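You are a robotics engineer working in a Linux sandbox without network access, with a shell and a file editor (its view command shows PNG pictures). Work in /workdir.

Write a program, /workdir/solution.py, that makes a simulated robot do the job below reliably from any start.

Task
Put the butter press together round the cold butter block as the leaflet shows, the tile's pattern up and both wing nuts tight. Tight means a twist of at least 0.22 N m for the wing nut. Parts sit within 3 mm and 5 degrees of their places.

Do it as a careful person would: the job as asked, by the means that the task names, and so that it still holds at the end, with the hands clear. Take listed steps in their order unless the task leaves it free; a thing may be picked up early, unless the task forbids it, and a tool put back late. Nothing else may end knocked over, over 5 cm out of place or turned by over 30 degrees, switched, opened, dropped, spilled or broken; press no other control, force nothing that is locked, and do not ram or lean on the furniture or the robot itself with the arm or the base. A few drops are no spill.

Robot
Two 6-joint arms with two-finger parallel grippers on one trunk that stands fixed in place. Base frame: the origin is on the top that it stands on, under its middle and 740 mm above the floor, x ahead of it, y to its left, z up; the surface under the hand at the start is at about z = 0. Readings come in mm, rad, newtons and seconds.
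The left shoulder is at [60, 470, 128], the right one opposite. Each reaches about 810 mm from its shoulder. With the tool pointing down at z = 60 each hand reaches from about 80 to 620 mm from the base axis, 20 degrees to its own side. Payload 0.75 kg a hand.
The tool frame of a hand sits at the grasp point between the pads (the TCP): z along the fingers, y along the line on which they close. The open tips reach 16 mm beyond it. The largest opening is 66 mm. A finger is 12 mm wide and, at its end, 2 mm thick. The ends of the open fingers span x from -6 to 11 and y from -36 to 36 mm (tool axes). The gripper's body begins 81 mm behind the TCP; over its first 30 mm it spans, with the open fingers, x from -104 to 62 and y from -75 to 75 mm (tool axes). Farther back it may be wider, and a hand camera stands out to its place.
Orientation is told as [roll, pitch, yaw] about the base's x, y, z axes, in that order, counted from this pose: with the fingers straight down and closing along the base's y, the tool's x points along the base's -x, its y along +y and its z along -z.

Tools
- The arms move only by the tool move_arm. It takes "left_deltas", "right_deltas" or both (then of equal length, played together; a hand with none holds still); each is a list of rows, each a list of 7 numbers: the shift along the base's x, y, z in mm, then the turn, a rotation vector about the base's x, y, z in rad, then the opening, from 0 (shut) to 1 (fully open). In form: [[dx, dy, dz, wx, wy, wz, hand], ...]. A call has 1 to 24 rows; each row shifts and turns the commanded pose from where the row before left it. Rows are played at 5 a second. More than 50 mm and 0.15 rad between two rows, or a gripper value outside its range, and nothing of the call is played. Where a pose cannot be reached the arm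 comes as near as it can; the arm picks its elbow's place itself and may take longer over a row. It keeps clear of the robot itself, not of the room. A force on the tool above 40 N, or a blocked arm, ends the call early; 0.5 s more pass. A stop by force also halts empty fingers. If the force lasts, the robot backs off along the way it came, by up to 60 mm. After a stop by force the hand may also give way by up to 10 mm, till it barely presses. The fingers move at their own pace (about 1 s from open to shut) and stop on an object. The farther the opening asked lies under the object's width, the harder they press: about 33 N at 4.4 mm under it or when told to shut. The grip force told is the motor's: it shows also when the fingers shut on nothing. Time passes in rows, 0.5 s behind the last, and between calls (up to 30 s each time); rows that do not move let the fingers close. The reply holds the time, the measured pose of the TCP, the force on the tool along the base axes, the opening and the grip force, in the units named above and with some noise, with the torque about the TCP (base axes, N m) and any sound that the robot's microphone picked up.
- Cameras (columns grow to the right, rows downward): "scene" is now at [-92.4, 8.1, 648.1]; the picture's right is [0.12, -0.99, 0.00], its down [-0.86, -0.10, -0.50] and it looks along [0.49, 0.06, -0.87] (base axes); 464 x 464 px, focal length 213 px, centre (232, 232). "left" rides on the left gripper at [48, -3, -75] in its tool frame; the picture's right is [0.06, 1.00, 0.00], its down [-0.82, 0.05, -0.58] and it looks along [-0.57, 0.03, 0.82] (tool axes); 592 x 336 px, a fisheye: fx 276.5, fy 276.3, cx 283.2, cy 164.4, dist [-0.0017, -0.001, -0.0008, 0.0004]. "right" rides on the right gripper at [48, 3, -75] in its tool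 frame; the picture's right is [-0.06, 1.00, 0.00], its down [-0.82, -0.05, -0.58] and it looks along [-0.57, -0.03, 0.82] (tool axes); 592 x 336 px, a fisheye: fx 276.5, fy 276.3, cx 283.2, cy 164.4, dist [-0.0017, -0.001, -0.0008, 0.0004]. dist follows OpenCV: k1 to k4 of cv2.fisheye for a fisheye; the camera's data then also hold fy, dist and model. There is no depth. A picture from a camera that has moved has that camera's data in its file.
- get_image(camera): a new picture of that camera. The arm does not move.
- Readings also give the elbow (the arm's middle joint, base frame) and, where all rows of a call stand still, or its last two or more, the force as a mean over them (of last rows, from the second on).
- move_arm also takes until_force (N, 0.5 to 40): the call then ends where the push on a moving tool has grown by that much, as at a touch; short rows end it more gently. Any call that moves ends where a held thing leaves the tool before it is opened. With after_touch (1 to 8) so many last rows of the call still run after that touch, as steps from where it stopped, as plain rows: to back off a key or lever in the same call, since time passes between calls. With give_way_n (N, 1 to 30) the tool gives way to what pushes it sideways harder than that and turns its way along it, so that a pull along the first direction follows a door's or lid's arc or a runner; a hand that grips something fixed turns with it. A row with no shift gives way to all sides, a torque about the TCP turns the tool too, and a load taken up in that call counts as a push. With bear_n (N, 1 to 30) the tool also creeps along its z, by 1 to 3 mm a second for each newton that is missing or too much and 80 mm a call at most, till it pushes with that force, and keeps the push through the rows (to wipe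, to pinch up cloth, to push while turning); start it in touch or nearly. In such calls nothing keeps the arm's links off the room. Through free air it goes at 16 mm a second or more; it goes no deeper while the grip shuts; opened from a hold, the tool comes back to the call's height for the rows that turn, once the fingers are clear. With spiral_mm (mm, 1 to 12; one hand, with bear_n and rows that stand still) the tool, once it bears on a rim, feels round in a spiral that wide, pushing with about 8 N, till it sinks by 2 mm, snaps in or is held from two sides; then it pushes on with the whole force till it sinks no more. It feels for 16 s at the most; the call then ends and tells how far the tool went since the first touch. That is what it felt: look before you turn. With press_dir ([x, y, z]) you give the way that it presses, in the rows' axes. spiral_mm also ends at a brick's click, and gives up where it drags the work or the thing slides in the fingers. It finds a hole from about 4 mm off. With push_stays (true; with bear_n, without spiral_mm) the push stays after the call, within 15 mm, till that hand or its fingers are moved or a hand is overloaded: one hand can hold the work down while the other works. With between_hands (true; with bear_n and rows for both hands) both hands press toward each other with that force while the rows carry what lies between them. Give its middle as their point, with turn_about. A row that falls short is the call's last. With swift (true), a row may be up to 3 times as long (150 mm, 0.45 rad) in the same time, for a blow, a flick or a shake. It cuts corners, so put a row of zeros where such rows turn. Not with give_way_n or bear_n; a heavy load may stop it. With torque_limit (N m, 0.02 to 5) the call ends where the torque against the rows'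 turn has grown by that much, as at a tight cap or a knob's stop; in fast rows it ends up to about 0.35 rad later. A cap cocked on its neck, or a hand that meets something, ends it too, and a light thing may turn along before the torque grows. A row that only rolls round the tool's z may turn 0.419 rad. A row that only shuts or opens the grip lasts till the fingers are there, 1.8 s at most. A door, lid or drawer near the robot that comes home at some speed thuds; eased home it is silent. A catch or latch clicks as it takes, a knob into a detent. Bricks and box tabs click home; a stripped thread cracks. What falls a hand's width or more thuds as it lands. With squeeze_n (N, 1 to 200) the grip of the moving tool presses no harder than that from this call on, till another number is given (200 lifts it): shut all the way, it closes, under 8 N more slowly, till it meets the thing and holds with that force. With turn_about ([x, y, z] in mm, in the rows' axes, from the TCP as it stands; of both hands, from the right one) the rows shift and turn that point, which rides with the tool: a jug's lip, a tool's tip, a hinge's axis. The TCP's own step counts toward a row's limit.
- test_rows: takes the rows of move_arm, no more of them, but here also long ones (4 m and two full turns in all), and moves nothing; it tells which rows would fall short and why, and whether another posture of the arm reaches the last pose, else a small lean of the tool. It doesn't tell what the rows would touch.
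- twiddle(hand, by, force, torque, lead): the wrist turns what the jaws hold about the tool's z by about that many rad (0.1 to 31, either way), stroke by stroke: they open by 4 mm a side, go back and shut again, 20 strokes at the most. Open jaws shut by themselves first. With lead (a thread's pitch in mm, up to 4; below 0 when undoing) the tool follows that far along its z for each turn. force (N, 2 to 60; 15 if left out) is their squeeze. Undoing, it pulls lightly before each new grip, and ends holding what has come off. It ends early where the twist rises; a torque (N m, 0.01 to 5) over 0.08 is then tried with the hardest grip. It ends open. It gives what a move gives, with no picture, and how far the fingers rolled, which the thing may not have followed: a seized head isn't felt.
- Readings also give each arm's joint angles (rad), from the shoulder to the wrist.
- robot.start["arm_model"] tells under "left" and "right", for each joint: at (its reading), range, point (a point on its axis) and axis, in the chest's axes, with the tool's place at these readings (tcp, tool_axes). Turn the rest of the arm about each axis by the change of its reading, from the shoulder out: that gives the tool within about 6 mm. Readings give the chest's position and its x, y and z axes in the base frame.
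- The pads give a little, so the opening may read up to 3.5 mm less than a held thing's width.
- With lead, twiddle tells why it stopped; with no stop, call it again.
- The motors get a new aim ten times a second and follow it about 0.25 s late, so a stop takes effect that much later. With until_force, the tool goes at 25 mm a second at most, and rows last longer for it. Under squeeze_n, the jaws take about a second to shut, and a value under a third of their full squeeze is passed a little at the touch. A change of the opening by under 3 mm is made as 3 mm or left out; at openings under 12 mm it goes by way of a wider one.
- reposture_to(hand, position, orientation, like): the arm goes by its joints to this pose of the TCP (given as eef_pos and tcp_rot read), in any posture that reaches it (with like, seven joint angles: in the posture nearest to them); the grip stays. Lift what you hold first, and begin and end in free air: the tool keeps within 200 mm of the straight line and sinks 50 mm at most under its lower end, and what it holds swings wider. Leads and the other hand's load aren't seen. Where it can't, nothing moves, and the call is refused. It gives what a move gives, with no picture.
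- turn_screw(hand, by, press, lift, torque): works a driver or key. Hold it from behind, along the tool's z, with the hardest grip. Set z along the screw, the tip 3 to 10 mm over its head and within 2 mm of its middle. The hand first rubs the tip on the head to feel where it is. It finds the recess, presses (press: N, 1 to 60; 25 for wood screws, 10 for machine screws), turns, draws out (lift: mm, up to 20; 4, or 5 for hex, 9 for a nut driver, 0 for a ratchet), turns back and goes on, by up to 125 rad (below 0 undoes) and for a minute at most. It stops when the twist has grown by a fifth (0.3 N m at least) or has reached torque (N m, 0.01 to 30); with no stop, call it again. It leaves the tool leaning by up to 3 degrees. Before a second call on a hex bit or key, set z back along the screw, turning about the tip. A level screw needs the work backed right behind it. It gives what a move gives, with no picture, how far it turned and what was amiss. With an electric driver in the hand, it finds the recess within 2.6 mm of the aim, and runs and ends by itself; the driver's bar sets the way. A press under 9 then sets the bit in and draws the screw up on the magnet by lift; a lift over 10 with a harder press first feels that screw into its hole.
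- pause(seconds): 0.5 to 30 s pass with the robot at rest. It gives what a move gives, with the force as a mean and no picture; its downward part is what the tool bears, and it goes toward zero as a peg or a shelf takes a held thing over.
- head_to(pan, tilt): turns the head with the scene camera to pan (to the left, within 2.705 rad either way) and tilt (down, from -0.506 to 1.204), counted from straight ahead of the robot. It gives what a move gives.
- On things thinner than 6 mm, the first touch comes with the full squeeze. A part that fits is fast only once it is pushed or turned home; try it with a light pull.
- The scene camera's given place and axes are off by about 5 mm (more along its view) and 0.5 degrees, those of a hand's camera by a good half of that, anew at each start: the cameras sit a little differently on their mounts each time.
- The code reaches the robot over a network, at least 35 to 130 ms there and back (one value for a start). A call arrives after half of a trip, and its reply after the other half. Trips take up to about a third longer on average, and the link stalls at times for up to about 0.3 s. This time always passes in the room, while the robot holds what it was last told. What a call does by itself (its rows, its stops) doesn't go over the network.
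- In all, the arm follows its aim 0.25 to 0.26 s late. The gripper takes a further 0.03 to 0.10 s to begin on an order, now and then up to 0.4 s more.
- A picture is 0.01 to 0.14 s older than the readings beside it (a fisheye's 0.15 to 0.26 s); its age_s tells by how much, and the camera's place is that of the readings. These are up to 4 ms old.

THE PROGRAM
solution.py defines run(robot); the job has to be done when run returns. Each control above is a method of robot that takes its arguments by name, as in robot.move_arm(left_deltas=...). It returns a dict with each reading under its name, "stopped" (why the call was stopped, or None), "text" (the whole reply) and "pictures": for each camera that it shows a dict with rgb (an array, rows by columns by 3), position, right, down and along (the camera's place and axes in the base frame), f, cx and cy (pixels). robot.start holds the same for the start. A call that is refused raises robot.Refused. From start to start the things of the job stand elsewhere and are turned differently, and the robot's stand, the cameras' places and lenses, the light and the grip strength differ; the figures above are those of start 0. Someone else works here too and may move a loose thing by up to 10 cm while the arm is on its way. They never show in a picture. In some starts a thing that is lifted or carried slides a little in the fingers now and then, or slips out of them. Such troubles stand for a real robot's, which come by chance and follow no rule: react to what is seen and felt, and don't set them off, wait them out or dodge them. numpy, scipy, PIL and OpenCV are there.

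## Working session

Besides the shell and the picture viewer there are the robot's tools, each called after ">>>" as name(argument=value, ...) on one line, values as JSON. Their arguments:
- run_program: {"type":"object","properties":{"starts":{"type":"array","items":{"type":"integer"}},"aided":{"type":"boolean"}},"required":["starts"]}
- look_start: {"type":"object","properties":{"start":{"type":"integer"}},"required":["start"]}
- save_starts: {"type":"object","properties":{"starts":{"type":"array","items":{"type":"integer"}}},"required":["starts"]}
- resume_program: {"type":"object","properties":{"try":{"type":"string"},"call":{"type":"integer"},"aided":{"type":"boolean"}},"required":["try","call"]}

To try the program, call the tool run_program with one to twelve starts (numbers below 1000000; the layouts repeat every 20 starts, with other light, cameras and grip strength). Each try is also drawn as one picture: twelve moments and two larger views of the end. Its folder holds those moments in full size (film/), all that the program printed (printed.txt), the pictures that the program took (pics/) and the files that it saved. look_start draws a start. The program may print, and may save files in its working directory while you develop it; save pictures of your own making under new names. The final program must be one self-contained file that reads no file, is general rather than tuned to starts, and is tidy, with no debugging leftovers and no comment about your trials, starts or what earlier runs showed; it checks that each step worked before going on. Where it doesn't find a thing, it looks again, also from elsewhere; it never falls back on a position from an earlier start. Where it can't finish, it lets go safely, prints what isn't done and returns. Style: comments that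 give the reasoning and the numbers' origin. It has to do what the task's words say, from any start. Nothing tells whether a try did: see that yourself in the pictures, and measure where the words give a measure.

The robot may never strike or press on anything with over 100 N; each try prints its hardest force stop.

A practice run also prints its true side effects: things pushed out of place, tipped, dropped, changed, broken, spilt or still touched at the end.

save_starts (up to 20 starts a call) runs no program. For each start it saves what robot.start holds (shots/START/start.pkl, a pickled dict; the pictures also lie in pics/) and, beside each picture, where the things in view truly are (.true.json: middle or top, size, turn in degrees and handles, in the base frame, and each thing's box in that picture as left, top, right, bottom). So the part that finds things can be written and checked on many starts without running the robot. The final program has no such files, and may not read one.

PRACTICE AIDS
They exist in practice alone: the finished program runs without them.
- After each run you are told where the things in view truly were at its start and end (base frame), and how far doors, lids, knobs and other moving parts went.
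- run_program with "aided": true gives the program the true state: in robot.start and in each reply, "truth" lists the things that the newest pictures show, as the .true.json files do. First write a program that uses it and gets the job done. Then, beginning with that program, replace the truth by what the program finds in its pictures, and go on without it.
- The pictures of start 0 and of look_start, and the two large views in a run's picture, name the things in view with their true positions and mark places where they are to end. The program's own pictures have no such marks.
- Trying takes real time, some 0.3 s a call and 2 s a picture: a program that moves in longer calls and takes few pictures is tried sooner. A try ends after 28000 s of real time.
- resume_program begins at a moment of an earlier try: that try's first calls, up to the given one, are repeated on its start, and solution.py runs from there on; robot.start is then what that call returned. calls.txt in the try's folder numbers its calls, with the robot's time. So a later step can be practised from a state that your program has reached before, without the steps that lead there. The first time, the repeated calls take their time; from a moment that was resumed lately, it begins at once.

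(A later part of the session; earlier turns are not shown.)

```bash
cd /workdir/dev; cat p5_table.py
```

```text
from p4_hand import *  # DEV

# ---------------------------------------------------------------------------
# The table: where things are, and where there is room
# ---------------------------------------------------------------------------

# Views (x, y outward, yaw toward the middle, lean) in which a hand sees every
# spot of its half of the table, and of the middle, at least twice.
VIEWS = [(150, 410, 1.2, -0.3), (190, 370, -0.1, -0.3), (370, 390, -0.6, -0.3), (430, 360, -0.5, -0.3),
         (320, 300, -0.8, -0.3), (280, 200, 0.0, -0.3), (360, 150, 1.0, -0.3), (320, 130, 1.8, -0.3),
         (230, 110, 1.2, -0.3), (250, 160, 0.7, 0.3)]


def column(radius, height):
    return np.array([apply(spin, (radius, 0, z)) for spin in ring(radius // 2) for z in range(0, height + 1, 15)])


# No hand gets at a thing so near to the head's post, or to an arm's foot.
POST_ROOM, FOOT_RADIUS = 90, 122
# Points on that post, round that foot, on the pegs' holder round each of its
# holes, and in the gripper's room.
POST, ARM_FOOT, HOLDER = column(27, 450), column(FOOT_RADIUS, 60), column(16, 15) + (0, 0, 11)
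GRIPPER = np.mgrid[-100:70:20, -70:71:20, -200:20:20].reshape(3, -1).T
GRIPPER = GRIPPER[gripper_depth(GRIPPER, FULL_OPENING) > 0]

# The doubt about the base's pose when a hand comes to it in a new posture.
ROUGHLY = (0.01, 0.01, 0.01, 3, 3, 2)

# A pose for the tool with its cost, the width that it meets there, its opening
# on the way, the pose of the part that it takes, and whether it has to feel
# for the ground.
Grip = namedtuple("Grip", "cost tool width opening place low", defaults=[0, FULL_OPENING, None, False])


def grid(hand, cell, first=-160, last=630):
    """Points on the table, from beyond its middle to a hand's own side."""
    ys = np.sort(hand.outward * np.arange(first, last, cell))
    return np.stack(np.meshgrid(np.arange(40, 640, cell), ys, 0.0, indexing="ij"), -1)[:, :, 0]


def fit_freely(picture, shape, guess, doubt):
    """A fit that owes nothing to its guess."""
    return fit([picture], shape, search([picture], shape, guess, doubt).place, ANY_POSE)


def is_plain(found):
    """Whether a fit is good enough to calibrate by."""
    return found.score > 0.6 and found.share > 0.3


def best_views(pictures, shape, place, count=4):
    """The pictures that show the most of a shape at a pose."""
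    worth = {picture: picture.outline(shape, place)[3] / distance(picture.camera, place) ** 2 for picture in pictures}
    return sorted(pictures, key=worth.get)[-count:]


class Table:
    def __init__(self, robot):
        self.robot, readings = robot, dict(robot.start)
        self.hands = self.right, self.left = [Hand(robot, side, readings) for side in ("right", "left")]
        self.mats, self.leaflet, self.holes = [], None, []
        self.loose, self.placed = [], []
        # Spots where a kind was thought to be, and was not.
        self.blanks = []
        # The tool's poses in all grips and near looks so far. If one of them
        # has to be done again, it is best done from elsewhere.
        self.tried = []
        # Where a part went astray last.
        self.astray = np.zeros(3)
        self.random = np.random.default_rng(0)

    def other(self, hand):
        return self.left if hand is self.right else self.right

    def hand_for(self, kind):
        return self.left if kind.side == "left" else self.right

    def hand_to_fetch(self, part, hand):
        """A hand, unless it can hardly reach a part and the other is nearer."""
        return hand if hand.gap(part.middle) < max(self.other(hand).gap(part.middle), 570) else self.other(hand)

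    # -- Room ---------------------------------------------------------------

    def ground(self, points):
        """The height of what is under points: the table, a mat, or the press."""
        base = flat(self.right.base)
        tops = [(MAT, flat(mat)) for mat in self.mats] + [(SLAB, base)]
        tops += [(part.kind.shape, base @ part.place) for part in self.placed]
        return np.max([np.all(np.abs(apply(inv(place), points) - shape.middle)[..., :2] < shape.half[:2] + 1.5, -1)
                       * (place[2, 3] + shape.middle[2] + shape.half[2]) for shape, place in tops], 0)

    def press(self, hand, *but):
        """The shape and pose of the base, and of the parts that are put in."""
        parts = [(part.kind.shape, hand.base @ part.place) for part in self.placed if part not in but]
        return [(BASE, hand.base), *parts]

    def things(self, hand, *but):
        """The same with the loose parts."""
        return self.press(hand, *but) + [(part.kind.shape, part.place) for part in self.loose if part not in but]

    def obstacles(self, hand, *but):
        """Points of all that a hand must keep clear of."""
        return np.vstack([apply(place, shape.points[::2]) for shape, place in self.things(hand, *but)]
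                         + [HOLDER + hole for hole in self.holes]
                         + [apply(self.leaflet, CARD), POST, ARM_FOOT + hand.shoulder * (1, 1, 0),
                            apply(self.other(hand).tool, GRIPPER)])

    def trouble(self, hand, tool, opening, obstacles):
        """How much speaks against a pose: up to 5 is nothing to worry about."""
        depth = gripper_depth(apply(inv(tool), obstacles), opening).max()
        corners = apply(tool, BODY_CORNERS)
        depth = max(depth, 5 - np.min(corners[:, 2] - self.ground(corners)))
        again = sum(distance(tool, old) < 10 and np.sum(tool[:3, :3] * old[:3, :3]) > 2.98 for old in self.tried)
        return hand.strain(tool) + 2 * max(depth + 5, 0) + 10 * max(depth, 0) + 5 * again

    def choose(self, hand, grips, *but):
        """The best of some grips, with its trouble added to its cost."""
        obstacles, best = self.obstacles(hand, *but), Grip(np.inf, None)
        for grip in sorted(grips, key=lambda grip: grip.cost):
            if grip.cost < best.cost:
                cost = grip.cost + self.trouble(hand, grip.tool, grip.opening, obstacles)
                best = grip._replace(cost=cost) if cost < best.cost else best
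        return best

    def go(self, hand, goal, opening=None):
        """Travels to a pose, as low as 15 mm of room all round allows, so that
        a load that slips has no long fall."""
        obstacles = self.obstacles(hand)

        def is_clear(tool):
            clear = gripper_depth(apply(inv(tool), obstacles), FULL_OPENING).max() < -15
            if hand.held:
                shape = hand.held.shape
                beyond = np.abs(apply(inv(tool @ hand.grip), obstacles) - shape.middle) - shape.half
                clear &= beyond.max(1).min() > 15
            return clear

        # The boards stand 72 mm high; no loose part is higher, wherever it is.
        height = next((height for height in (90, 125)
                       if all(is_clear(hand.true(aim)) for aim in hand.route(goal, height)[1])), CLEAR_HEIGHT)
        hand.travel(goal, opening, height)

    # -- The first look round -----------------------------------------------

    def view(self, hand, x, y, yaw, lean, vary):
        """Goes to a survey view, or to one somewhat off it."""
        x, y, z, yaw = np.array([x, y, 240, yaw]) + vary * self.random.uniform(-1, 1, 4) * (25, 25, 20, 0.3)
        hand.travel(shift(x, y * hand.outward, z) @ pointing_down(-yaw * hand.outward, lean), FULL_OPENING)

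    def sight_base(self, hand, pictures):
        """Sightings of the base. Each one betters the hand's calibration, and
        with that the guess for the next."""
        hits = [(*scan([picture], BASE, np.eye(4), grid(hand, 4), 1)[0], picture) for picture in pictures]
        views = []
        for _, place, picture in sorted(hits, key=lambda hit: -hit[0]):
            if not views:
                # Both hands must mean the same end of it.
                if self.other(hand).base is not None and (inv(self.other(hand).base) @ place)[0, 0] < 0:
                    place = place @ turn(z=np.pi)
                found = fit_freely(picture, BASE, place, [0.04, 0.04, 0.03, 5, 5, 8])
            else:
                found = fit_freely(picture, BASE, hand.base, [0.015, 0.015, 0.025, 7, 7, 3])
            if is_plain(found):
                views.append(sighting(picture, BASE, found))
                hand.base, = calibrate([hand], [(BASE, views)])
                hand.update(pictures)
        log("base", hand.side, len(views))
        return views

    def sight_mat(self, hand, pictures):
        # The table's corner looks much like one.
        place = best_of(search(best_views(pictures, MAT, place), MAT, place, [0.005, 0.005, 0.03, 4, 4, 2])
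                        for _, place in scan(pictures, MAT, np.eye(4), grid(hand, 4, 140), 6)).place
        fits = {picture: fit_freely(picture, MAT, place, [0.005, 0.005, 0.005, 2, 2, 2]) for picture in pictures}
        return [sighting(picture, MAT, found) for picture, found in fits.items() if is_plain(found)]

    def survey(self):
        """Calibrates both hands on the base and the mats, and finds all things."""
        pictures, base, mats = {}, [], []
        for hand in self.hands:
            hand.fold()
            hand.park()
        for hand in self.hands:
            for vary in (0, 1, 1):
                pictures[hand] = []
                for view in VIEWS:
                    self.view(hand, *view, vary)
                    pictures[hand].append(hand.snap())
                hand.park()
                hand.find_mount(pictures[hand])
                views, mat = self.sight_base(hand, pictures[hand]), self.sight_mat(hand, pictures[hand])
                if len(views) > 1 and len(mat) > 1:
                    break
            else:
                raise Mishap(f"the {hand.side} hand does not find the base and its mat")
            base += views
            mats.append((MAT, mat))
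        base, *self.mats = calibrate(self.hands, [(BASE, base), *mats])
        for hand in self.hands:
            hand.base = base
            hand.update(pictures[hand])
        # The leaflet faces the robot from some 200 mm behind the base.
        guess = shift(x=base[0, 3] + 195)
        views = best_views(sum(pictures.values(), []), LEAFLET, guess, 5)
        found = search(views, LEAFLET, guess, [0.001, 0.001, 0.02, 35, 45, 0.1], 8, 40000)
        self.leaflet = found.place
        log("leaflet", found.score, mm(found.place), "base", mm(base), *[(hand.offsets * 1e3).round() for hand in self.hands])
        for hand in self.hands:
            self.find_parts(hand, pictures[hand])
        self.holes = [part.middle * (1, 1, 0) for part in self.loose if part.kind.shape is PEG]

    # -- Finding parts ------------------------------------------------------

    def missing(self, kind):
        held = sum(hand.held is kind for hand in self.hands)
        return len(kind.seats) - held - sum(part.kind is kind for part in self.loose + self.placed)

    def may_be(self, hand, part, pictures):
        """Whether a fit may be a true part. The base's recess has the very
        outline of the tile, but such a tile would lie deep in the wood."""
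        sunk = BASE.holds(apply(inv(hand.base), part.points + (0, 0, 5))).mean() > 0.1
        return (not sunk and part.has_colour(pictures)
                and hand.gap(part.middle) > FOOT_RADIUS and np.hypot(*part.middle[:2]) > POST_ROOM)

    def suspects(self, hand, pictures, kind, rests, known):
        """What looks like a part of a kind in some pictures, as (score, part).
        Known things are blanked out of them first."""
        # The table ends some 140 mm beside the mats.
        last = max(np.max(hand.outward * apply(mat, MAT.points)[:, 1]) for mat in self.mats) + 130
        shape, ground, found = kind.shape, grid(hand, 2, last=last), []
        ground[..., 2] = self.ground(ground)
        known = [apply(place, other.points[other.points[:, 2] < 70]) for other, place in known]
        for picture, points in product(pictures, [apply(self.leaflet, CARD), *known]):
            picture.free = picture.cover(points)
        pictures = kind.shown(pictures)
        for rest in rests:
            turns = min(kind.alike(rest), 2)
            for _, place in scan(pictures, shape, rest, ground, self.missing(kind) + 3, turns, kind.tint):
                # A mat's edge tilts a part that lies across it.
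                tilt = min(6 / shape.half[0], 0.12)
                views = best_views(pictures, shape, place)
                seen = search(views, shape, place, [tilt, tilt, 0.06, 2, 2, 2], 2, 3000)
                part = Part(kind, seen.place)
                if self.may_be(hand, part, views):
                    found.append((seen.score * min(seen.share / 0.6, 1), part))
        # From so far off, a part shows less plainly than from near by.
        return [(score, part) for score, part in found if score > kind.plain - 0.15]

    def find_parts(self, hand, pictures):
        """Notes the parts that are laid out on a hand's side, the largest first.
        They lie on the mats or the table, which are 22 mm lower than the base."""
        for kind in sorted(KINDS, key=lambda kind: -kind.shape.half.max()):
            if self.hand_for(kind) is hand:
                rests = [rest for rest, _ in kind.rests][:None if kind.shape in (COLLAR, NUT) else 1]
                suspects = self.suspects(hand, pictures, kind, rests, self.things(hand))
                for _, part in sorted(suspects, key=lambda pair: -pair[0]):
                    is_new = all(np.linalg.norm(part.middle - other.middle) > 22 for other in self.loose)
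                    if is_new and self.ground(part.middle) < 20 and self.missing(kind):
                        log(" found", kind.name, _, part.middle.round(), slope(part.place), DEV.truth(part))
                        self.loose.append(part)

    def look_for(self, kind):
        """Looks round till a part of a kind is found and borne out from near
        by. What is nearest to where it went astray comes first."""
        near, rests = self.astray, [rest for rest, _ in kind.rests]

        def promise(pair):
            score, part = pair
            blanks = sum(other is kind and np.linalg.norm(spot - part.middle) < 20 for other, spot in self.blanks)
            return score - 0.25 * blanks - min(np.hypot(*(part.middle - near)[:2]), 400) / 1500

        # It may lie on the table or the base; failing that, on other parts.
        others = [part for part in self.placed if part.kind is not kind]
        for under, hand in product(([], others), sorted(self.hands, key=lambda hand: hand.gap(near))):
            self.other(hand).park()
            pictures, known = [], self.things(hand, *under)[1:]
            for view in sorted(VIEWS, key=lambda view: np.hypot(view[0] - near[0], view[1] * hand.outward - near[1])):
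                self.view(hand, *view, vary=1)
                pictures.append(hand.look())
                if len(pictures) in (5, len(VIEWS)):
                    suspects = [pair for pair in self.suspects(hand, pictures, kind, rests, known)
                                if self.hand_to_fetch(pair[1], hand) is hand]
                    for _ in range(min(len(suspects), 2)):
                        score, part = max(suspects, key=promise)
                        log(" suspect", kind.name, score, promise((score, part)), part.middle.round(), slope(part.place), DEV.truth(part))
                        self.blanks.append((kind, part.middle))
                        if self.inspect(hand, part):
                            return self.loose.append(part)
        raise Mishap(f"a {kind.name} is nowhere to be seen")

    def look_at(self, hand, part, before=None):
        """Goes to where a hand sees a part obliquely and with little in the
        way, from another side than in a picture before."""
        shape, things = part.kind.shape, self.things(hand, part)
        rise = max(part.points[:, 2].max() - part.middle[2] + 45, 55)
        views = []
        for yaw, lean in product(np.arange(16) * np.pi / 8, (0, 0.3, 0.6)):
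            tool = shift(*part.middle) @ pointing_down(yaw, lean) @ shift(20, 0, -17 - rise)
            eye = (tool @ hand.mount)[:3, 3]
            points = apply(part.place, shape.edges(apply(inv(part.place), eye))[0][::4])
            hidden = [other.hides(apply(inv(place), points), apply(inv(place), eye)) for other, place in things]
            alike = max(np.cos(heading(tool) - heading(before.read)) + 0.2, 0) if before else 0
            cost = lean + 20 * np.any(hidden, 0).mean() + 20 * alike
            views += [Grip(cost + higher / 4, shift(z=higher) @ tool) for higher in (0, 100)]
        self.tried.append(self.choose(hand, views).tool)
        self.go(hand, self.tried[-1], FULL_OPENING)

    def inspect(self, hand, part):
        """Finds just how a loose part lies, from near by and from two sides.
        Tells whether it is there."""
        kind, shape, pictures = part.kind, part.kind.shape, []
        for _ in range(2):
            self.look_at(hand, part, *pictures)
            pictures.append(hand.look())
            pictures[-1].others = self.things(hand, part)
        pictures, tilt = kind.shown(pictures), min(4 / shape.half[0], 0.12)
        found = search(pictures, shape, part.place, [tilt, tilt, tilt, 4, 4, 3])
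        if shape in (COLLAR, NUT) or found.score < kind.plain:
            turns = [spin @ rest for rest, _ in kind.rests
                     for spin in ring(16 // kind.alike(rest) + 1, 2 * np.pi / kind.alike(rest))]
            found = best_of([found, orient(pictures, shape, part.middle, turns, [0.12, 0.12, 0.12, 5, 5, 4])])
        for picture in pictures: DEV.draw(self, picture, shape, found.place)  # DEV
        log(" seen", found.score, (apply(found.place, shape.middle) - part.middle).round(), "slope", slope(found.place), DEV.truth(Part(kind, found.place)))
        if found.score < kind.plain or not self.may_be(hand, Part(kind, found.place), pictures):
            return False
        part.place = found.place
        # A slope is an error of the fit if the ground is even, or if it is slight.
        if slope(part.place) < (0.35 if np.ptp(self.ground(part.points)) == 0 else 2.5 / shape.half[0]):
            part.place = shift(*part.middle) @ turn(z=heading(part.place)) @ shift(*-shape.middle)
        return True

    def lose(self, part):
        self.loose.remove(part)
        self.blanks.append((part.kind, part.middle))
        self.astray = part.middle
        raise Mishap(f"the {part.kind.name} is not where it was")

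    # -- Looking at the press -----------------------------------------------

    def load(self, hand):
        """The pose of what a hand holds, counted from the base."""
        return inv(hand.base) @ hand.tool @ hand.grip

    def hide(self, picture, but=None):
        """Tells a picture what stands in the way, all but a part or a hand's load."""
        picture.others = self.press(picture.hand, but) + [(hand.held.shape, picture.hand.base @ self.load(hand))
                                                          for hand in self.hands if hand.held and hand is not but]
        return picture

    def single_out_base(self, picture):
        """Readies a picture for finding the base, and returns the shape to
        look for. The bar hides much of the base, so it has to stand in for that."""
        bar = next((part for part in self.placed if part.kind.shape is BAR), None)
        self.hide(picture, bar).others.pop(0)
        return BASE_AND_BAR if bar else BASE

    def see_base(self, hand, doubt=(0.006, 0.006, 0.008, 2, 2, 1.5), behind=()):
        """Takes a picture, and from it where the base is for this hand. It may
        lie behind some more shapes than those of the parts known to be in."""
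        picture = hand.look()
        shape = self.single_out_base(picture)
        picture.others += behind
        found = search([picture], shape, hand.base, doubt)
        for widen in (4, 10):
            if found.score < 0.6:
                rough = search([picture], shape, hand.base, np.multiply(doubt, [1, 1, widen, widen, widen, 1]), 8)
                moved = search([picture], shape, rough.place, doubt)
                found = moved if moved.score > found.score + 0.12 else found
        if found.score < 0.6 or distance(found.place, hand.base) > 4: log("  base", hand.side, found.score, mm(inv(hand.base) @ found.place))  # DEV
        DEV.draw(self, picture, shape, found.place)  # DEV
        if found.score < 0.38:
            raise Mishap("the base is not where it was")
        hand.base = found.place
        return picture

    def find_base(self):
        """Looks for the base from above, wherever it may have got to."""
        for hand in self.hands:
            self.other(hand).park()
            for view in VIEWS[::-1]:
                self.view(hand, *view, vary=1)
                picture, known = hand.look(), hand.base
                for _, place in [(0, known)] + scan([picture], BASE, np.eye(4), grid(hand, 4), 2):
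                    hand.base = place @ turn(z=np.pi * ((inv(known) @ place)[0, 0] < 0))
                    found = search([picture], self.single_out_base(picture), hand.base, [0.01, 0.01, 0.04, 5, 5, 2])
                    hand.base = known
                    if found.score > 0.62 and found.share > 0.2:
                        return self.base_moved(hand, found.place)
        raise Mishap("the base is nowhere to be seen")

    def base_moved(self, hand, place):
        self.other(hand).base = flat(place @ inv(hand.base) @ self.other(hand).base)
        hand.base = place
```

```bash
cd /workdir/dev; sed -n 1,360p p6_job.py
```

```text
from p5_table import *  # DEV

# ---------------------------------------------------------------------------
# The job
# ---------------------------------------------------------------------------

ATTEMPTS = 8
# A push of 2 N finds a rim, and is too light to turn a part in the fingers.
FEEL = dict(bear_n=2.0, press_dir=[0, 0, -1])
# A full grip on the very edge of a part shoots it away like a pip.
GENTLE = 12
# The costs of a grip at which the fingers come within about 2 mm of something
# else, and at which the room that they need is 12 mm short.
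CRAMPED, HOPELESS = 30, 160
# The offsets across the wiggle, in mm, at which a part is tried in turn.
ACROSS = (0, -1.2, 1.5, 0, 3, -2.2, 1.5, 0)
# The fingers go into the base's two slots, leaning so that the body passes the rods.
BASE_GRIPS = [flip @ tips(x=x, z=23, lean=lean) for x, lean in ((0, 0.19), (-45, -0.2)) for flip in ring(2)]
# The fingers turn a nut by its hub. Once that slips, they catch its wings.
ON_HUB = tips(x=-4, z=5)
# The twist to be read on a tight nut, in N m. The task asks for 0.22; the
# reading holds some 0.1 of the wrist's friction, and peaks of 0.4 come and go.
TIGHT = 0.7


def screwed(angle):
    """How a nut moves when it is turned clockwise."""
    return shift(z=-PITCH * angle / (2 * np.pi)) @ turn(z=-angle)


def prying(path, grip):
    """How much it pries the fingers open to drag the base along a path. Its
    friction acts some 80 mm from its middle, and the fingers bear half the
    twist of a turn on the spot. Held near one end, it trails round by itself."""
    steps = np.linalg.inv(path[:-1]) @ path[1:]
    x, y, arc = steps[:, 0, 3], steps[:, 1, 3], 80 * steps[:, 1, 0]
    twist = np.abs(arc - y * grip[0, 3] / 80) / np.sqrt(x * x + y * y + arc * arc + 1)
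    return 20 * np.sum(np.maximum(twist - 0.4, 0) ** 2)


class Job(Table):

    # -- Sliding the base to where both arms reach all of it ----------------

    def awkward(self, base):
        """Beyond 520 mm from its shoulder a hand can hardly point down, and
        the gripper needs room between the near rod and the post."""
        far = [self.hand_for(kind).gap((base @ seat)[:, 3]) - 520 for kind in KINDS for seat in kind.seats]
        near = [135 - np.linalg.norm(apply(base, (i * ROD_X, 0, 0))[:2]) for i in BOTH]
        return np.sum(np.square(np.maximum(far + near + near, 0))) / 50

    def plan_slide(self):
        """The hand, its grip, and the poses of the base on a clear way to the
        best free spot; nothing if that is hardly better than where it is."""
        start = flat(self.right.base)
        points = np.vstack([part.points[::3] for part in self.loose] + [apply(mat, MAT.points) for mat in self.mats]
                           + [apply(self.leaflet, CARD[CARD[:, 2] < 30]), POST[POST[:, 2] < 10]])

        def crowded(base):
            room = np.max(np.abs(apply(inv(base), points)[:, :2]) - BASE.half[:2], 1).min()
            return max(18 - room, 0) ** 2 / 10

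        goal = min((shift(x, y) @ turn(z=yaw) for x, y, yaw in product(
            range(200, 251, 10), range(-10, 61, 10), np.arange(-0.5, 0, 0.1))),
            key=lambda base: self.awkward(base) + crowded(base))
        log("slide", self.awkward(start), "->", self.awkward(goal), crowded(goal), mm(goal))
        if self.awkward(start) < self.awkward(goal) + 15:
            return None

        def plan(x, y, yaw, end):
            via, path = shift(x, y) @ between(start, end, 0.5) @ turn(z=yaw), [start]
            for a, b in ((start, via), (via, end)):
                count = int(max(distance(a, b) / 12, abs(heading(inv(a) @ b)) / 0.08)) + 1
                path += [between(a, b, (i + 1) / count) for i in range(count)]
            return len(path) / 3 + sum(map(crowded, path)) + min(prying(path, grip) for grip in BASE_GRIPS), path

        detours = product(range(-60, 61, 15), range(-60, 61, 15), np.arange(-3, 4) / 6, goal @ ring(2))
        _, path = min((plan(*detour) for detour in detours), key=lambda pair: pair[0])
        hand, grip = min(product(self.hands, BASE_GRIPS), key=lambda pair: prying(path, pair[1])
                         + max(pair[0].strain(base @ pair[1]) for base in path))
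        log(" plan", _, len(path), hand.side, max(hand.strain(base @ grip) for base in path), grip[0, 3], np.array([prying(path, grip) for grip in BASE_GRIPS]))
        return hand, grip, path[1:]

    def slide_base(self):
        for _ in range(3):
            plan = self.plan_slide()
            if plan is None:
                break
            self.drag(*plan)
        for hand in self.hands:
            hand.base = hand.base @ turn(z=np.pi * (hand.base[0, 0] < 0))
        if self.awkward(self.right.base) > 150:
            raise Mishap("the base does not come within reach")

    def drag(self, hand, grip, path):
        self.other(hand).park()
        self.go(hand, shift(z=45) @ hand.base @ grip, 62)
        self.see_base(hand)
        if distance(hand.base, path[0]) > 30:
            raise Mishap("the base has been moved")
        hand.settle(shift(z=14) @ hand.base @ grip, within=1, tries=3)
        hand.play([hand.command(shift(z=-1.5) @ hand.base @ grip)], pace=5, still=2)
        log(" at grip", mm(inv(hand.base @ grip) @ hand.tool), hand.force)
        hand.play([], 0, still=6, squeeze_n=200)
        hand.aim, grip = hand.read(), inv(hand.base) @ hand.tool
        # The soft arm trails by up to 50 mm, so the command takes a lead. In z
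        # it neither presses the base down nor lets the fingers creep out.
        lead, now = np.zeros(4), hand.base
        for wanted in path + path[-1:] * 3:
            risen = now[2, 3] - hand.base[2, 3]
            lead[2] += np.clip(0.4 * hand.force[2] - 2 * max(risen - 0.5, 0), -4, 4)
            hand.play([hand.command(shift(*lead[:3]) @ wanted @ grip @ turn(z=-lead[3]))], pace=8, still=1)
            log("   step", mm(inv(wanted) @ hand.tool @ inv(grip)), lead, hand.width, hand.force)
            if hand.width < 50:
                break
            now = shift(*hand.tool[:3, 3]) @ turn(z=heading(hand.tool @ inv(grip))) @ shift(*-grip[:3, 3])
            lead += 0.6 * np.r_[(wanted @ grip - hand.tool)[:2, 3], 0, heading(inv(now) @ wanted)]
        log(" dragged", mm(inv(wanted) @ now), lead, hand.force, hand.width)
        self.base_moved(hand, flat(now))
        hand.play([hand.command(shift(z=3 + 12 * (hand.width < 50)) @ hand.base @ grip)], pace=10, still=2)
        hand.play([], 62, still=4)
        hand.slide((0, 0, 60), FULL_OPENING, pace=8)
        # The base slips in the fingers, by up to 0.2 rad and 15 mm.
        before = hand.base
        for doubt in ([0.001, 0.001, 0.12, 10, 6, 0.1], [0.01, 0.01, 0.02, 3, 3, 1.5]):
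            self.see_base(hand, doubt)
        seen, hand.base = hand.base, before
        self.base_moved(hand, seen)
        log(" base now", mm(seen), DEV.truth(None))

    # -- Taking a part ------------------------------------------------------

    def above_ground(self, tool, *widths):
        """A pose, raised as far as the fingertips need while they close."""
        corners = apply(tool, [finger(TIP_CORNERS, side, width) for side in BOTH for width in widths])
        return shift(z=max(np.max(self.ground(corners) + 0.5 - corners[..., 2]), 0)) @ tool

    def final_grips(self, part):
        """Grips that take a part the way it is put in, if need be with the
        fingers barely open."""
        kind = part.kind
        if slope(part.place) < 0.8:
            for spin, (cost, opening) in product(ring(kind.symmetry), [(0, kind.opening), (12, kind.width + 5)]):
                tool = part.place @ spin @ kind.grip
                raised = self.above_ground(tool, kind.width, opening)
                # Every grip is some 10 mm deep.
                cost += distance(tool, raised) + 30 * max(distance(tool, raised) - 6, 0) + 10 * abs(tool[2, 1])
                yield Grip(cost, raised, kind.width, opening, part.place @ spin)

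    def turning_grips(self, part, urge):
        """Grips that pinch a part at some lean, to set it down at another. The
        greater the urge, the more it counts that this gets it nearer to upright."""
        kind, leans = part.kind, np.arange(-0.9, 0.91, 0.1)
        ups = np.array([pointing_down(0, lean)[2, :3] for lean in leans])
        for ends in apply(part.place, np.reshape(kind.pinches, (-1, 2, 3))):
            for a, b in (ends, ends[::-1]):
                width = np.linalg.norm(b - a)
                x, y, z = (b - a) / width
                for roll, lean in product([0, z / 2, z], leans) if abs(z) < 0.45 else ():
                    # The tips' lower corner goes 8 mm below the pinch, if it can.
                    attitude = turn(z=np.arctan2(-x, y)) @ turn(x=roll) @ pointing_down(0, lean)
                    tool = shift(*(a + b) / 2 - (0, 0, 8)) @ attitude @ shift(-4 - np.clip(10 * lean, -5, 5), 0, -17)
                    raised = self.above_ground(tool, width, width + 5)
                    depth = 9.5 - distance(tool, raised) - abs(z - roll) * width / 2
                    left_to_do = np.min(kind.unrest(ups @ (inv(tool) @ part.place)[:3, :3]) + 3 * leans ** 2)
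                    yield Grip(max(4 - depth, 0) ** 2 / 2 + 25 * abs(z - roll) + urge * left_to_do + lean ** 2,
                               raised, width, width + kind.room, part.place, depth < 5)

    def grasp(self, hand, part, grip):
        kind, shape = part.kind, part.kind.shape
        self.tried.append(grip.tool)
        self.go(hand, shift(z=32) @ grip.tool, min(grip.opening + 10, FULL_OPENING))
        hand.settle(shift(z=20) @ grip.tool, within=1.5, tries=3)
        # A last look from the very posture of the grip. It tells little of depth.
        picture = hand.look()
        picture.others = self.things(hand, part)
        found = search(kind.shown([picture]), shape, grip.place, [0.01, 0.01, 0.01, 1.5, 1.5, 1.5])
        DEV.draw(self, picture, shape, found.place)  # DEV
        moved = shift(*(apply(found.place, shape.middle) - part.middle) * (1, 1, 0.5))
        log(" near", found.score, moved[:3, 3])
        if found.score < kind.plain - 0.1:
            self.lose(part)
        part.place, tool = moved @ grip.place, moved @ grip.tool
        hand.play(hand.line(hand.aim, hand.command(tool)), grip.opening, pace=8, still=2, until_force=18)
        if grip.low:
            hand.play([], grip.width + 5, still=2)
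            hand.play([], still=3, **FEEL)
            hand.slide((0, 0, 2), still=0)
        at = mm(inv(tool) @ hand.tool)  # DEV
        hand.play([], 0, still=8, squeeze_n=min(kind.squeeze, GENTLE) if grip.low else kind.squeeze)
        log(" shut", hand.width, at, hand.force)
        if hand.width < 4:
            self.lose(part)
        if abs(hand.width + 1 - grip.width) > 5:
            raise Mishap(f"the fingers did not close on the {kind.name}")
        self.loose.remove(part)
        hand.held, hand.grip, hand.span = kind, inv(tool) @ part.place, hand.width
        hand.hold(inv(hand.tool) @ part.place)
        hand.rise(35)

    def free_spot(self, hand):
        """A spot with room for the load and the fingers, on even ground and
        within easy reach. Pale parts show best on a mat, and only what lies
        between the mats is sure to be table."""
        radius = np.linalg.norm(hand.held.shape.half)
        rims = np.vstack([apply(mat, MAT.points)[:, :2] for mat in self.mats])
        spots, sides = grid(hand, 15).reshape(-1, 3), ConvexHull(rims).equations
        spots = spots[np.all(spots[:, :2] @ sides[:, :2].T + sides[:, 2] < -radius / 2, 1)]
        spots[:, 2] = self.ground(spots)
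        room = KDTree(self.obstacles(hand)[:, :2]).query(spots[:, :2])[0] - radius
        to_edge = KDTree(rims).query(spots[:, :2])[0]
        off = np.abs(np.linalg.norm((spots - hand.shoulder)[:, :2], axis=1) - 350)
        cost = (4 * np.maximum(30 - room, 0) - np.minimum(room, 100) / 2 + 3 * np.maximum(radius + 10 - to_edge, 0)
                + (off / 25) ** 2 + 40 * (spots[:, 2] == 0))
        return spots[cost.argmin()]

    def lay_down(self, hand):
        """Sets the load down on a free spot: upright if the arm can lean far
        enough, else lying across the arm, ready for the next grip."""
        kind, shape = hand.held, hand.held.shape
        picture = hand.look()
        found = search([picture], shape, hand.tool @ hand.grip, [0.06, 0.06, 0.06, 2, 2, 2])
        DEV.draw(self, picture, shape, found.place)  # DEV
        log(" in hand", found.score, mm(inv(hand.tool @ hand.grip) @ found.place))
        if found.score > 0.55:
            hand.grip = inv(hand.tool) @ found.place
        spot = self.free_spot(hand)
        outward, opening, grips = (spot - hand.shoulder)[:2], hand.width + 2 + kind.room, []
        for yaw, lean in product(np.arange(16) * np.pi / 8, np.arange(-1, 1.01, 0.04)):
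            part = Part(kind, pointing_down(yaw, lean) @ hand.grip)
            down = shift(*spot - (*part.middle[:2], part.points[:, 2].min()))
            tool = self.above_ground(down @ pointing_down(yaw, lean), hand.width, opening)
            cost = kind.unrest(part.place[2, :3]) + 5 * abs(part.place[:2, 2] @ outward) / np.linalg.norm(outward)
            grips.append(Grip(cost + distance(tool, down), tool, hand.width, opening))
        cost, tool, *_ = self.choose(hand, grips)
        part = Part(kind, tool @ hand.grip)
        log(" lay", cost, spot, "slope", slope(part.place), "lean", np.arcsin(-tool[2, 0]))
        self.go(hand, shift(z=25) @ tool)
        hand.settle(shift(z=10) @ tool, within=2, tries=2)
        hand.held = None
        self.loose.append(part)
        hand.play([hand.command(shift(z=-0.5) @ tool)], pace=4, still=2)
        hand.play([], hand.width + 8, still=5)
        hand.play([], opening, still=2)
        if shape is END_BOARD:
            # A finger may be in a notch that is open only below.
            hand.slide(-25 * hand.tool[:3, 2], pace=5)
        hand.rise(40)
        return part

    def best_grip(self, hand, part, urge, *gone):
        """The best grip on a part, were some others gone, and whether it is
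        the one for putting it in."""
        final = self.choose(hand, self.final_grips(part), part, *gone)
        turning = self.choose(hand, self.turning_grips(part, urge) if final.cost > 10 else [], part, *gone)
        log(" grips", final.cost, turning.cost, turning.width, turning.low, *[other.kind.name for other in gone])
        return (final, True) if final.cost < turning.cost + 10 else (turning, False)

    def pick(self, hand, part, may_make_room=True):
        """Takes a part the way it is put in. If need be, it first moves a
        neighbour out of the way, or turns the part over."""
        for urge in range(1, 7):
            if not self.inspect(hand, part):
                self.lose(part)
            grip, is_final = self.best_grip(hand, part, urge)
            if grip.cost > CRAMPED + 10 * urge and may_make_room:
                costs = {other: self.best_grip(hand, part, urge, other)[0].cost for other in self.loose
                         if other is not part and np.linalg.norm(other.middle - part.middle) < 160}
                if min(costs.values(), default=np.inf) < grip.cost - 20:
                    self.pick(hand, min(costs, key=costs.get), False)
                    self.lay_down(hand)
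                    continue
            if grip.cost > HOPELESS:
                break
            self.grasp(hand, part, grip)
            if is_final:
                return
            part = self.lay_down(hand)
        raise Mishap(f"there is no grip on the {part.kind.name}")

    # -- Putting a part in --------------------------------------------------

    def watch(self, hand):
        """Brings a hand to where it sees the press obliquely, from its side."""
        back = tips(x=-185, z=60, lean=0.7)
        views = [Grip(cost, flat(hand.base) @ turn(z=-angle * hand.outward) @ back)
                 for cost, angle in ((0, 0.95), (2, 0.75), (2, 1.15), (8, 1.3), (10, 2.0), (10, 2.2))]
        view = self.choose(hand, views).tool
        if distance(hand.tool, view) > 20:
            # It stays among the tried poses only if the hand fails to get there.
            self.tried.append(view)
            self.go(hand, view, FULL_OPENING)
            self.tried.pop()
            hand.slide((0, 0, 0))
            self.see_base(hand, ROUGHLY)

    def measure(self, hand, low=False):
        """Sees where the base is, and how the load sits in the fingers. A
        hand's own camera sees the boards edge on, so the other one helps."""
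        kind = hand.held
        if hand.has_lost():
            raise Mishap(f"the {kind.name} has slipped")
        # From low down, fingers and parts hide too much of the base.
        picture = hand.look() if low and kind.own_eye else self.see_base(hand, [0.002, 0.002, 0.006, 1.5, 1.5, 0.5])
        if not kind.own_eye:
            picture = self.see_base(self.other(hand))
            mask_fingers(picture, picture.hand.base @ inv(hand.base) @ hand.tool, hand.width)
        # The pads centre the load, so the doubt lies in the plane between them;
        # but a nut can spin on its round hub.
        base, doubt = picture.hand.base, np.array([0.006, 0.06, 0.12 if kind.shape is NUT else 0.006, 3, 0.3, 2])
        found = search([self.hide(picture, hand)], kind.shape, base @ self.load(hand), doubt)
        if found.score < 0.65:
            slid = search([picture], kind.shape, base @ self.load(hand), 3 * doubt, 8)
            found = slid if slid.score > found.score + 0.1 else found
        DEV.draw(self, picture, kind.shape, found.place)  # DEV
        grip = inv(hand.tool) @ hand.base @ inv(base) @ found.place
        log(" held", found.score, found.share, mm(inv(hand.grip) @ grip))
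        if found.score > kind.plain and found.share > 0.2:
            hand.hold(grip)

    def over(self, hand, seat):
        """The load's pose, counted from its seat."""
        return inv(seat) @ self.load(hand)

    def feel_in(self, hand, seat, lean, sweep):
        """Rests the leaning load on the rim and wiggles it till it sinks. The
        wiggle is wider than the arm's play, and sets it upright on the way."""
        kind = hand.held
        hand.play([], still=4, **FEEL)
        log(" press", mm(self.over(hand, seat)), hand.force)
        foot = flat(hand.base) @ shift(*(inv(hand.base) @ hand.tool @ hand.foot)[:3, 3])
        middle, hand.aim = inv(foot) @ hand.tool, hand.read()

        def height():
            return self.over(hand, seat)[2, 3]

        def wiggle(row, size=1):
            x, y, spin = size * np.sin(2 * np.pi * row / np.array([48, -12, 8]))
            back = lean * np.clip(row / 12 - 1, 0, 1)
            return hand.command(foot @ shift(*sweep * (x, y))
                                @ turn(back[1], -back[0], min(2 / kind.shape.half[0], 0.04) * spin) @ middle)

        row, before = 0, 0
        trace = []  # DEV
        while height() > kind.loose and row < 32 + 2 * (kind.entry - kind.loose):
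            before = height()
            hand.play([wiggle(row + i + 1) for i in range(6)], **FEEL)
            row += 6
            trace.append(f"{height():.1f}({self.over(hand, seat)[0, 3]:.1f},{self.over(hand, seat)[1, 3]:.1f})")  # DEV
            while kind.loose < height() < before - 5:
                before, row = height(), max(row, 24)
                hand.play([wiggle(row, 0)], still=4, **FEEL)
                trace.append(f"d{height():.1f}")  # DEV
        # What is in is let down rather than dropped.
        before = max(before, kind.loose + 1)
        while kind.drop < height() < before - 1:
            before = height()
            hand.play([wiggle(24, 0)], still=1 + 2 * (before > 12), **FEEL)
            trace.append(f"h{height():.1f}/{hand.force[2]:.0f}")  # DEV
        log("  ", *trace)
```

```bash
cd /workdir/dev; sed -n 360,700p p6_job.py
```

```text
        log("  ", *trace)
        # The arm gives by 1 mm for 2 N; the command comes up by as much.
        hand.play([shift(z=max(hand.force[2], 0) / 2) @ wiggle(24, 0)], pace=3, still=1)
        hand.aim = hand.read()

    def put(self, hand, seat):
        kind, obstacles = hand.held, self.obstacles(hand)
        # Outward from the middle of the press, or else toward the shoulder.
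        outward = np.where(seat[:2, 3], np.sign(seat[:2, 3]), (-1, hand.outward))
        lean = outward * kind.lean

        def tool_at(seat, height, across=0.0):
            return (hand.base @ shift(*outward * np.add(kind.aside, (0, across)), height) @ shift(*seat[:3, 3])
                    @ turn(-lean[1], lean[0]) @ pose(seat[:3, :3]) @ inv(hand.grip))

        seat = min((seat @ spin for spin in ring(kind.turns)),
                   key=lambda seat: self.trouble(hand, tool_at(seat, kind.loose), kind.width + 4, obstacles))
        # A part that goes down past others keeps off them at first. It does so
        # along the arm, so that the shoulder need not swing back afterwards.
        along = (hand.base @ seat)[:2, 3] - hand.shoulder[:2]
        passes = kind.hover > kind.entry + 10
        off = shift(*3.5 * passes * np.sign(along @ hand.base[:2, 1] * outward[1]) * along / np.linalg.norm(along))
        self.go(hand, tool_at(seat, kind.hover + 15))
        for across in ACROSS:
            hand.settle(tool_at(seat, kind.hover + 3), within=2, tries=2)
            self.measure(hand)
            hand.settle(off @ tool_at(seat, kind.hover, across), within=0.8)
            if passes:
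                for tool in (off @ tool_at(seat, kind.entry + 22, across), tool_at(seat, kind.entry + 4, across)):
                    hand.aim = between(hand.aim, hand.read(), 0.7)
                    hand.play([hand.command(tool)], pace=8, still=2)
            log(" hover", across, mm(self.over(hand, seat)))
            if np.hypot(*self.over(hand, seat)[:2, 3]) > 12:
                raise Mishap(f"the {kind.name} sits too askew in the fingers to reach its place")
            self.feel_in(hand, seat, lean, outward * kind.sweep)
            log(" ->", mm(self.over(hand, seat)))
            # The part may have slid up in the fingers instead of going down.
            if self.over(hand, seat)[2, 3] < kind.loose + 3:
                self.measure(hand, low=True)
            place = self.over(hand, seat)
            highest = place[2, 3] + np.abs(place[2, :2]) @ kind.shape.half[:2]
            if highest < kind.loose + 3 and np.hypot(*place[:2, 3]) < (5 if lean.any() else 1.6):
                break
            hand.rise(kind.hover + 3 - place[2, 3])
        else:
            raise Mishap(f"the {kind.name} does not go in")
        # The fingers open wide only when they are clear of the neighbours.
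        hand.held, self.astray = None, hand.tool[:3, 3]
        hand.play([], kind.width + 4, still=5)
        hand.rise(18, pace=5)
        hand.slide((0, 0, 30), still=0)
        if not self.sits(hand, kind, seat):
            raise Mishap(f"the {kind.name} is not in its place")

    def sits(self, hand, kind, seat):
        """Whether a part is seen in its seat, if need be from a second side.
        One that is seen beside or above it is noted as loose."""
        pictures, shape = [], kind.shape
        spin = 0.3 if shape is NUT else 0.02
        for _ in range(2):
            self.look_at(hand, Part(kind, hand.base @ seat), *pictures)
            picture = self.hide(self.see_base(hand, ROUGHLY, [(shape, hand.base @ seat)]))
            picture.camera = inv(hand.base) @ picture.camera
            picture.others = [(other, inv(hand.base) @ place) for other, place in picture.others]
            pictures.append(picture)
            found = search(pictures, shape, seat, [0.02, 0.02, spin, 1.5, 1.5, 2])
            if found.score < 0.7:
                high = search(pictures, shape, shift(z=10) @ seat, [0.08, 0.08, max(spin, 0.05), 4, 4, 8], 8)
                found = high if high.score > found.score + 0.1 and high.place[2, 3] > seat[2, 3] - 3 else found
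            for picture in pictures: DEV.draw(self, picture, shape, found.place)  # DEV
            miss = inv(seat @ shift(*shape.middle)) @ found.place @ shift(*shape.middle)
            log(" sits", found.score, found.share, mm(miss), DEV.truth(Part(kind, hand.base @ found.place)))
            # A part that has missed its seat rests at least 8 mm higher with
            # one end. Only the butter has nothing to guide it sideways.
            down = miss[2, 3] + np.abs(miss[2, :2]) @ shape.half[:2] < 5 and slope(miss) < 0.15
            if found.score > kind.seated and down and np.hypot(*miss[:2, 3]) < (3.5 if any(kind.sweep) else 2.5):
                self.placed.append(Part(kind, shift(*seat[:3, 3]) @ turn(z=heading(found.place))))
                return True
        if found.score > kind.seated:
            self.loose.append(Part(kind, hand.base @ found.place))
        return False

    def fetch(self, kind):
        """Takes up a part of a kind, and returns the hand that holds it."""
        while self.missing(kind):
            self.look_for(kind)
        # First what lies on the press, then what is nearest.
        hand = self.hand_for(kind)
        part = min((part for part in self.loose if part.kind is kind),
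                   key=lambda part: hand.gap(part.middle) - 1000 * (distance(part.place, hand.base) < 150))
        hand = self.hand_to_fetch(part, hand)
        self.other(hand).park() if kind.own_eye else self.watch(self.other(hand))
        self.pick(hand, part)
        return hand

    def fit_part(self, kind, seat):
        log("==", kind.name, seat[:2, 3], "call", self.robot.n, "t", self.right.readings["t"])
        hand = self.hand_for(kind)
        if self.missing(kind) and np.linalg.norm(self.astray - (hand.base @ seat)[:3, 3]) < 120:
            # What was lost over its seat may have fallen into it.
            self.other(hand).park()
            if self.sits(hand, kind, seat):
                return
        self.put(self.fetch(kind), seat)

    # -- The butter in its box ----------------------------------------------

    def see_butter(self, hand):
        """How far the butter is off the middle. Seen from straight above, none
        of its edges is behind a board."""
        butter = next(part for part in self.placed if part.kind.shape is BUTTER)
        eye = flat(hand.base) @ shift(z=255)
        views = [Grip(5 * (lean + 0.5), eye @ pointing_down(yaw, lean) @ shift(*-hand.mount[:3, 3]))
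                 for yaw in (0, np.pi) for lean in (-0.5, -0.4)]
        self.go(hand, self.choose(hand, views).tool, FULL_OPENING)
        hand.slide((0, 0, 0))
        picture = self.hide(self.see_base(hand, ROUGHLY), butter)
        found = search([picture], BUTTER, hand.base @ butter.place, [0.003, 0.003, 0.02, 2.5, 2.5, 0.3])
        DEV.draw(self, picture, BUTTER, found.place)  # DEV
        log(" butter", found.score, found.share, mm(inv(hand.base) @ found.place), DEV.butter())
        if found.score < 0.5:
            raise Mishap("the butter is not seen in its box")
        return (found.place - hand.base)[:3, 3] * (1, 1, 0)

    def draw_butter(self, hand, step):
        """Draws the butter along by its top, which sticks to the fingertips
        more than it does to the tile. Only the wrist moves: its friction is
        worth 1 mm at the tips, and that of the shoulder 5 mm."""
        ways = [Grip(0, hand.base @ spin @ tips(z=BUTTER_TOP + 6), opening=20) for spin in ring(2)]
        over = self.choose(hand, ways).tool
        self.go(hand, shift(z=20) @ over, 20)
        hand.settle(over, within=1.5, tries=2)
        hand.play([], still=6, **FEEL)
        hand.aim, start, length = hand.read(), (hand.tool @ hand.foot)[:3, 3], np.linalg.norm(step)
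        wrist = shift(*apply(hand.aim, (0, 0, -WRIST_TO_TCP)))
        swing = wrist @ turn(*0.003 * np.cross(hand.aim[:3, 2], step / length)) @ inv(wrist)
        trace = []  # DEV
        for _ in range(14):
            hand.play([swing @ hand.aim])
            trace.append(((hand.tool @ hand.foot)[:3, 3] - start).round(1))  # DEV
            if ((hand.tool @ hand.foot)[:3, 3] - start) @ step / length > 0.8 * length:
                break
        log("  drawn", step, *trace[-2:], len(trace), hand.force)
        hand.rise(20, pace=4)

    def centre_butter(self):
        """The boards have shoved the butter about on their way in, and the bar
        may add 1 mm to that."""
        self.right.park()
        for allowed in (1.3, 1.3, 1.5, 1.5, 1.8, 1.8):
            miss = self.see_butter(self.left)
            if np.linalg.norm(miss) < allowed:
                return
            self.draw_butter(self.left, -miss)
        raise Mishap("the butter does not come to the middle")

    # -- The wing nuts ------------------------------------------------------

    def see_nut(self, hand, nut, spin):
        """Sees how a nut is turned. Its height follows from that, and better
        than from the picture. Returns how far the base has been dragged."""
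        picture, guess = self.hide(hand.look(), nut), hand.base @ nut.place
        found = search([picture], NUT, guess, [0.01, 0.01, spin, 1.5, 1.5, 2])
        if found.score < 0.6:
            wide = orient([picture], NUT, apply(guess, NUT.middle), ring(8, np.pi), [0.02, 0.02, 0.2, 4, 4, 4])
            found = wide if wide.score > found.score + 0.05 else found
        DEV.draw(self, picture, NUT, found.place)  # DEV
        log("  nut", found.score, mm(inv(guess) @ found.place)[2:], nut.place[2, 3] - COLLAR_TOP, DEV.truth(Part(nut.kind, found.place)))
        if found.score < 0.45:
            raise Mishap("a wing nut is not seen on its rod")
        drift = found.place[:2, 3] - guess[:2, 3]
        hand.base = shift(*drift) @ hand.base
        nut.place = nut.place @ screwed(QUARTER - (heading(inv(guess) @ found.place) + QUARTER) % np.pi)
        return drift

    def stroke(self, hand, nut, angle):
        """Turns the nut that a hand holds. Tells whether it has become tight."""
        first = hand.wrist
        snug = hand.roll(angle, 0.3 if nut.place[2, 3] > COLLAR_TOP + 1.5 else 0.1,
                         sink=-screwed(angle)[2, 3], torque_limit=0.12)
        log(" stroke", angle, hand.wrist - first, hand.width, hand.force, hand.twist, snug)
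        trace = []  # DEV
        # Small steps, since the soft wrist winds up by some 4 N m a radian.
        for _ in range(snug * int((first + angle + 0.25 - hand.wrist) / 0.05)):
            hand.roll(0.05, 0.06, still=2)
            trace.append(f"{hand.wrist - first:.2f}:{hand.twist:.2f}/{hand.width:.1f}{hand.readings.pop('sound', '')}")  # DEV
            if hand.twist > TIGHT:
                break
        if trace: log("  ", *trace)  # DEV
        tight = snug and hand.twist > TIGHT
        nut.place = nut.place @ screwed(hand.wrist - first)
        if snug:
            hand.roll(-0.1, 0.06)
        return tight

    def screw(self, nut, lowest=None):
        """Turns a nut down in half turns till it is tight, or at a height."""
        log("== screw", lowest, "call", self.robot.n, "t", self.right.readings["t"])
        hand = self.hand_for(nut.kind)
        self.find_base()
        self.other(hand).park()
        obstacles, bias = self.obstacles(hand, nut), np.zeros(3)

        def tool_at(wrist):
            tool = shift(*bias) @ hand.base @ nut.place @ ON_HUB
            return tool @ turn(z=wrist - hand.joints(tool)[5])

        def start():
            """The wrist's angle at which the fingers are square to the wings."""
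            return end - np.pi - 0.3 + (hand.joints(hand.base @ nut.place @ ON_HUB)[5] - end + 0.3) % np.pi

        # All strokes end at the wrist's angle that leaves the most room.
        end = min(np.arange(0.6, 2.7, 0.2), key=lambda end: sum(
            self.trouble(hand, tool_at(end - back), 56, obstacles) for back in np.linspace(0, 3.4, 8)))
        self.go(hand, shift(z=40) @ tool_at(start()), 60)
        self.see_base(hand, ROUGHLY)
        self.see_nut(hand, nut, 0.15)
        for _ in range(26):
            if abs(start() - hand.wrist) > 0.5:
                hand.roll(start() - hand.wrist, 0.4, still=2)
            hand.play([hand.command(tool_at(start()))], 56, pace=8, still=1)
            # Far out, friction may hold the arm 6 mm too high or too low.
            if distance(hand.tool, tool_at(start())) > 2.5:
                log("  resettle", mm(inv(tool_at(start())) @ hand.tool))
                hand.settle(tool_at(start()), rise=6, within=1.2, tries=3)
            hand.play([], 0, still=5, squeeze_n=200)
            if abs(hand.width - 16) > 3:
                # Lower down is the wider collar, and higher up the thinner rod.
                log("  missed", hand.width)
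                bias[2] += 3 * np.sign(hand.width - 16)
                hand.play([], 56, still=4)
                self.see_nut(hand, nut, 0.3)
                continue
            left = (nut.place[2, 3] - lowest) * 2 * np.pi / PITCH if lowest else np.inf
            done = left < end - hand.wrist + 0.5
            done |= self.stroke(hand, nut, np.clip(left, 0, end - hand.wrist))
            hand.play([], 56, still=4)
            if done:
                self.see_nut(hand, nut, 0.4)
                return hand.rise(35)
            hand.roll(start() - hand.wrist, 0.4, still=2)
            # A hand that turns beside the rod's axis drags the base along.
            bias[:2] -= 0.4 * self.see_nut(hand, nut, 0.1)
            hand.aim = between(hand.aim, hand.read(), 0.8)
        raise Mishap("a wing nut does not get tight")

    def tighten(self, first, second):
        """One nut alone would only rock the bar, so the first stops at its
        height. Then they take turns till one of them hardly gives any more."""
        self.persist(self.screw, first, COLLAR_TOP - 0.2)
        for nut in (second, first) * 4:
            before = nut.place[2, 3]
            self.persist(self.screw, nut)
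            log(" gave", before - nut.place[2, 3])
            if before - nut.place[2, 3] < PITCH / 8:
                return
        raise Mishap("the wing nuts do not stay tight")

    # -- The whole ----------------------------------------------------------

    def recover(self):
        """After a mishap: frees and lifts the hands, and lays down their loads."""
        for hand in self.hands:
            hand.aim = hand.read()
            if hand.held:
                hand.play([], still=5)
            if hand.has_lost():
                hand.held, self.astray = None, hand.tool[:3, 3]
            if not hand.held:
                hand.play([], hand.width + 10, still=4)
            if hand.tool[2, 3] < 170:
                hand.rise(min(170 - hand.tool[2, 3], 80))
        for hand in self.hands:
            if hand.held:
                self.lay_down(hand)

    def persist(self, step, *arguments):
        """Does a step, and does it again after each mishap."""
        for attempt in range(ATTEMPTS):
            try:
                if attempt:
                    self.recover()
                if attempt and self.mats:
                    self.find_base()
                return step(*arguments)
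            except Mishap as mishap:
                print(f"Trouble: {mishap}.")
        raise Mishap("too many attempts have failed")

    def assemble(self):
        self.persist(self.survey)
        DEV.save("survey", self)  # DEV
        self.persist(self.slide_base)
        DEV.save("slid", self)  # DEV
        for kind in KINDS:
            if kind.shape is BAR:
                self.persist(self.centre_butter)
            for seat in kind.seats:
                self.persist(self.fit_part, kind, seat)
                DEV.save(f"{len(self.placed)}", self)  # DEV
        self.tighten(*self.placed[-2:])

    def left_to_do(self):
        counts = {kind.name: len(kind.seats) - sum(part.kind is kind for part in self.placed) for kind in KINDS}
        steps = [f"putting in {count} x {name}" for name, count in counts.items() if count]
        return [*steps, "tightening the wing nuts"]

    def withdraw(self):
        """Lays down what is still held, and takes both hands clear."""
        for _ in range(3):
            try:
                self.recover()
                for hand in self.hands:
                    hand.park()
                return
            except Mishap as mishap:
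                print(f"Trouble: {mishap}.")
        print("The hands could not be taken clear.")


def run(robot):
    job = Job(robot)
    try:
        job.assemble()
        print("The butter press is together, and both wing nuts are tight.")
    except Mishap as mishap:
        print(f"Giving up: {mishap}. Not done: {', '.join(job.left_to_do())}.")
    job.withdraw()
```

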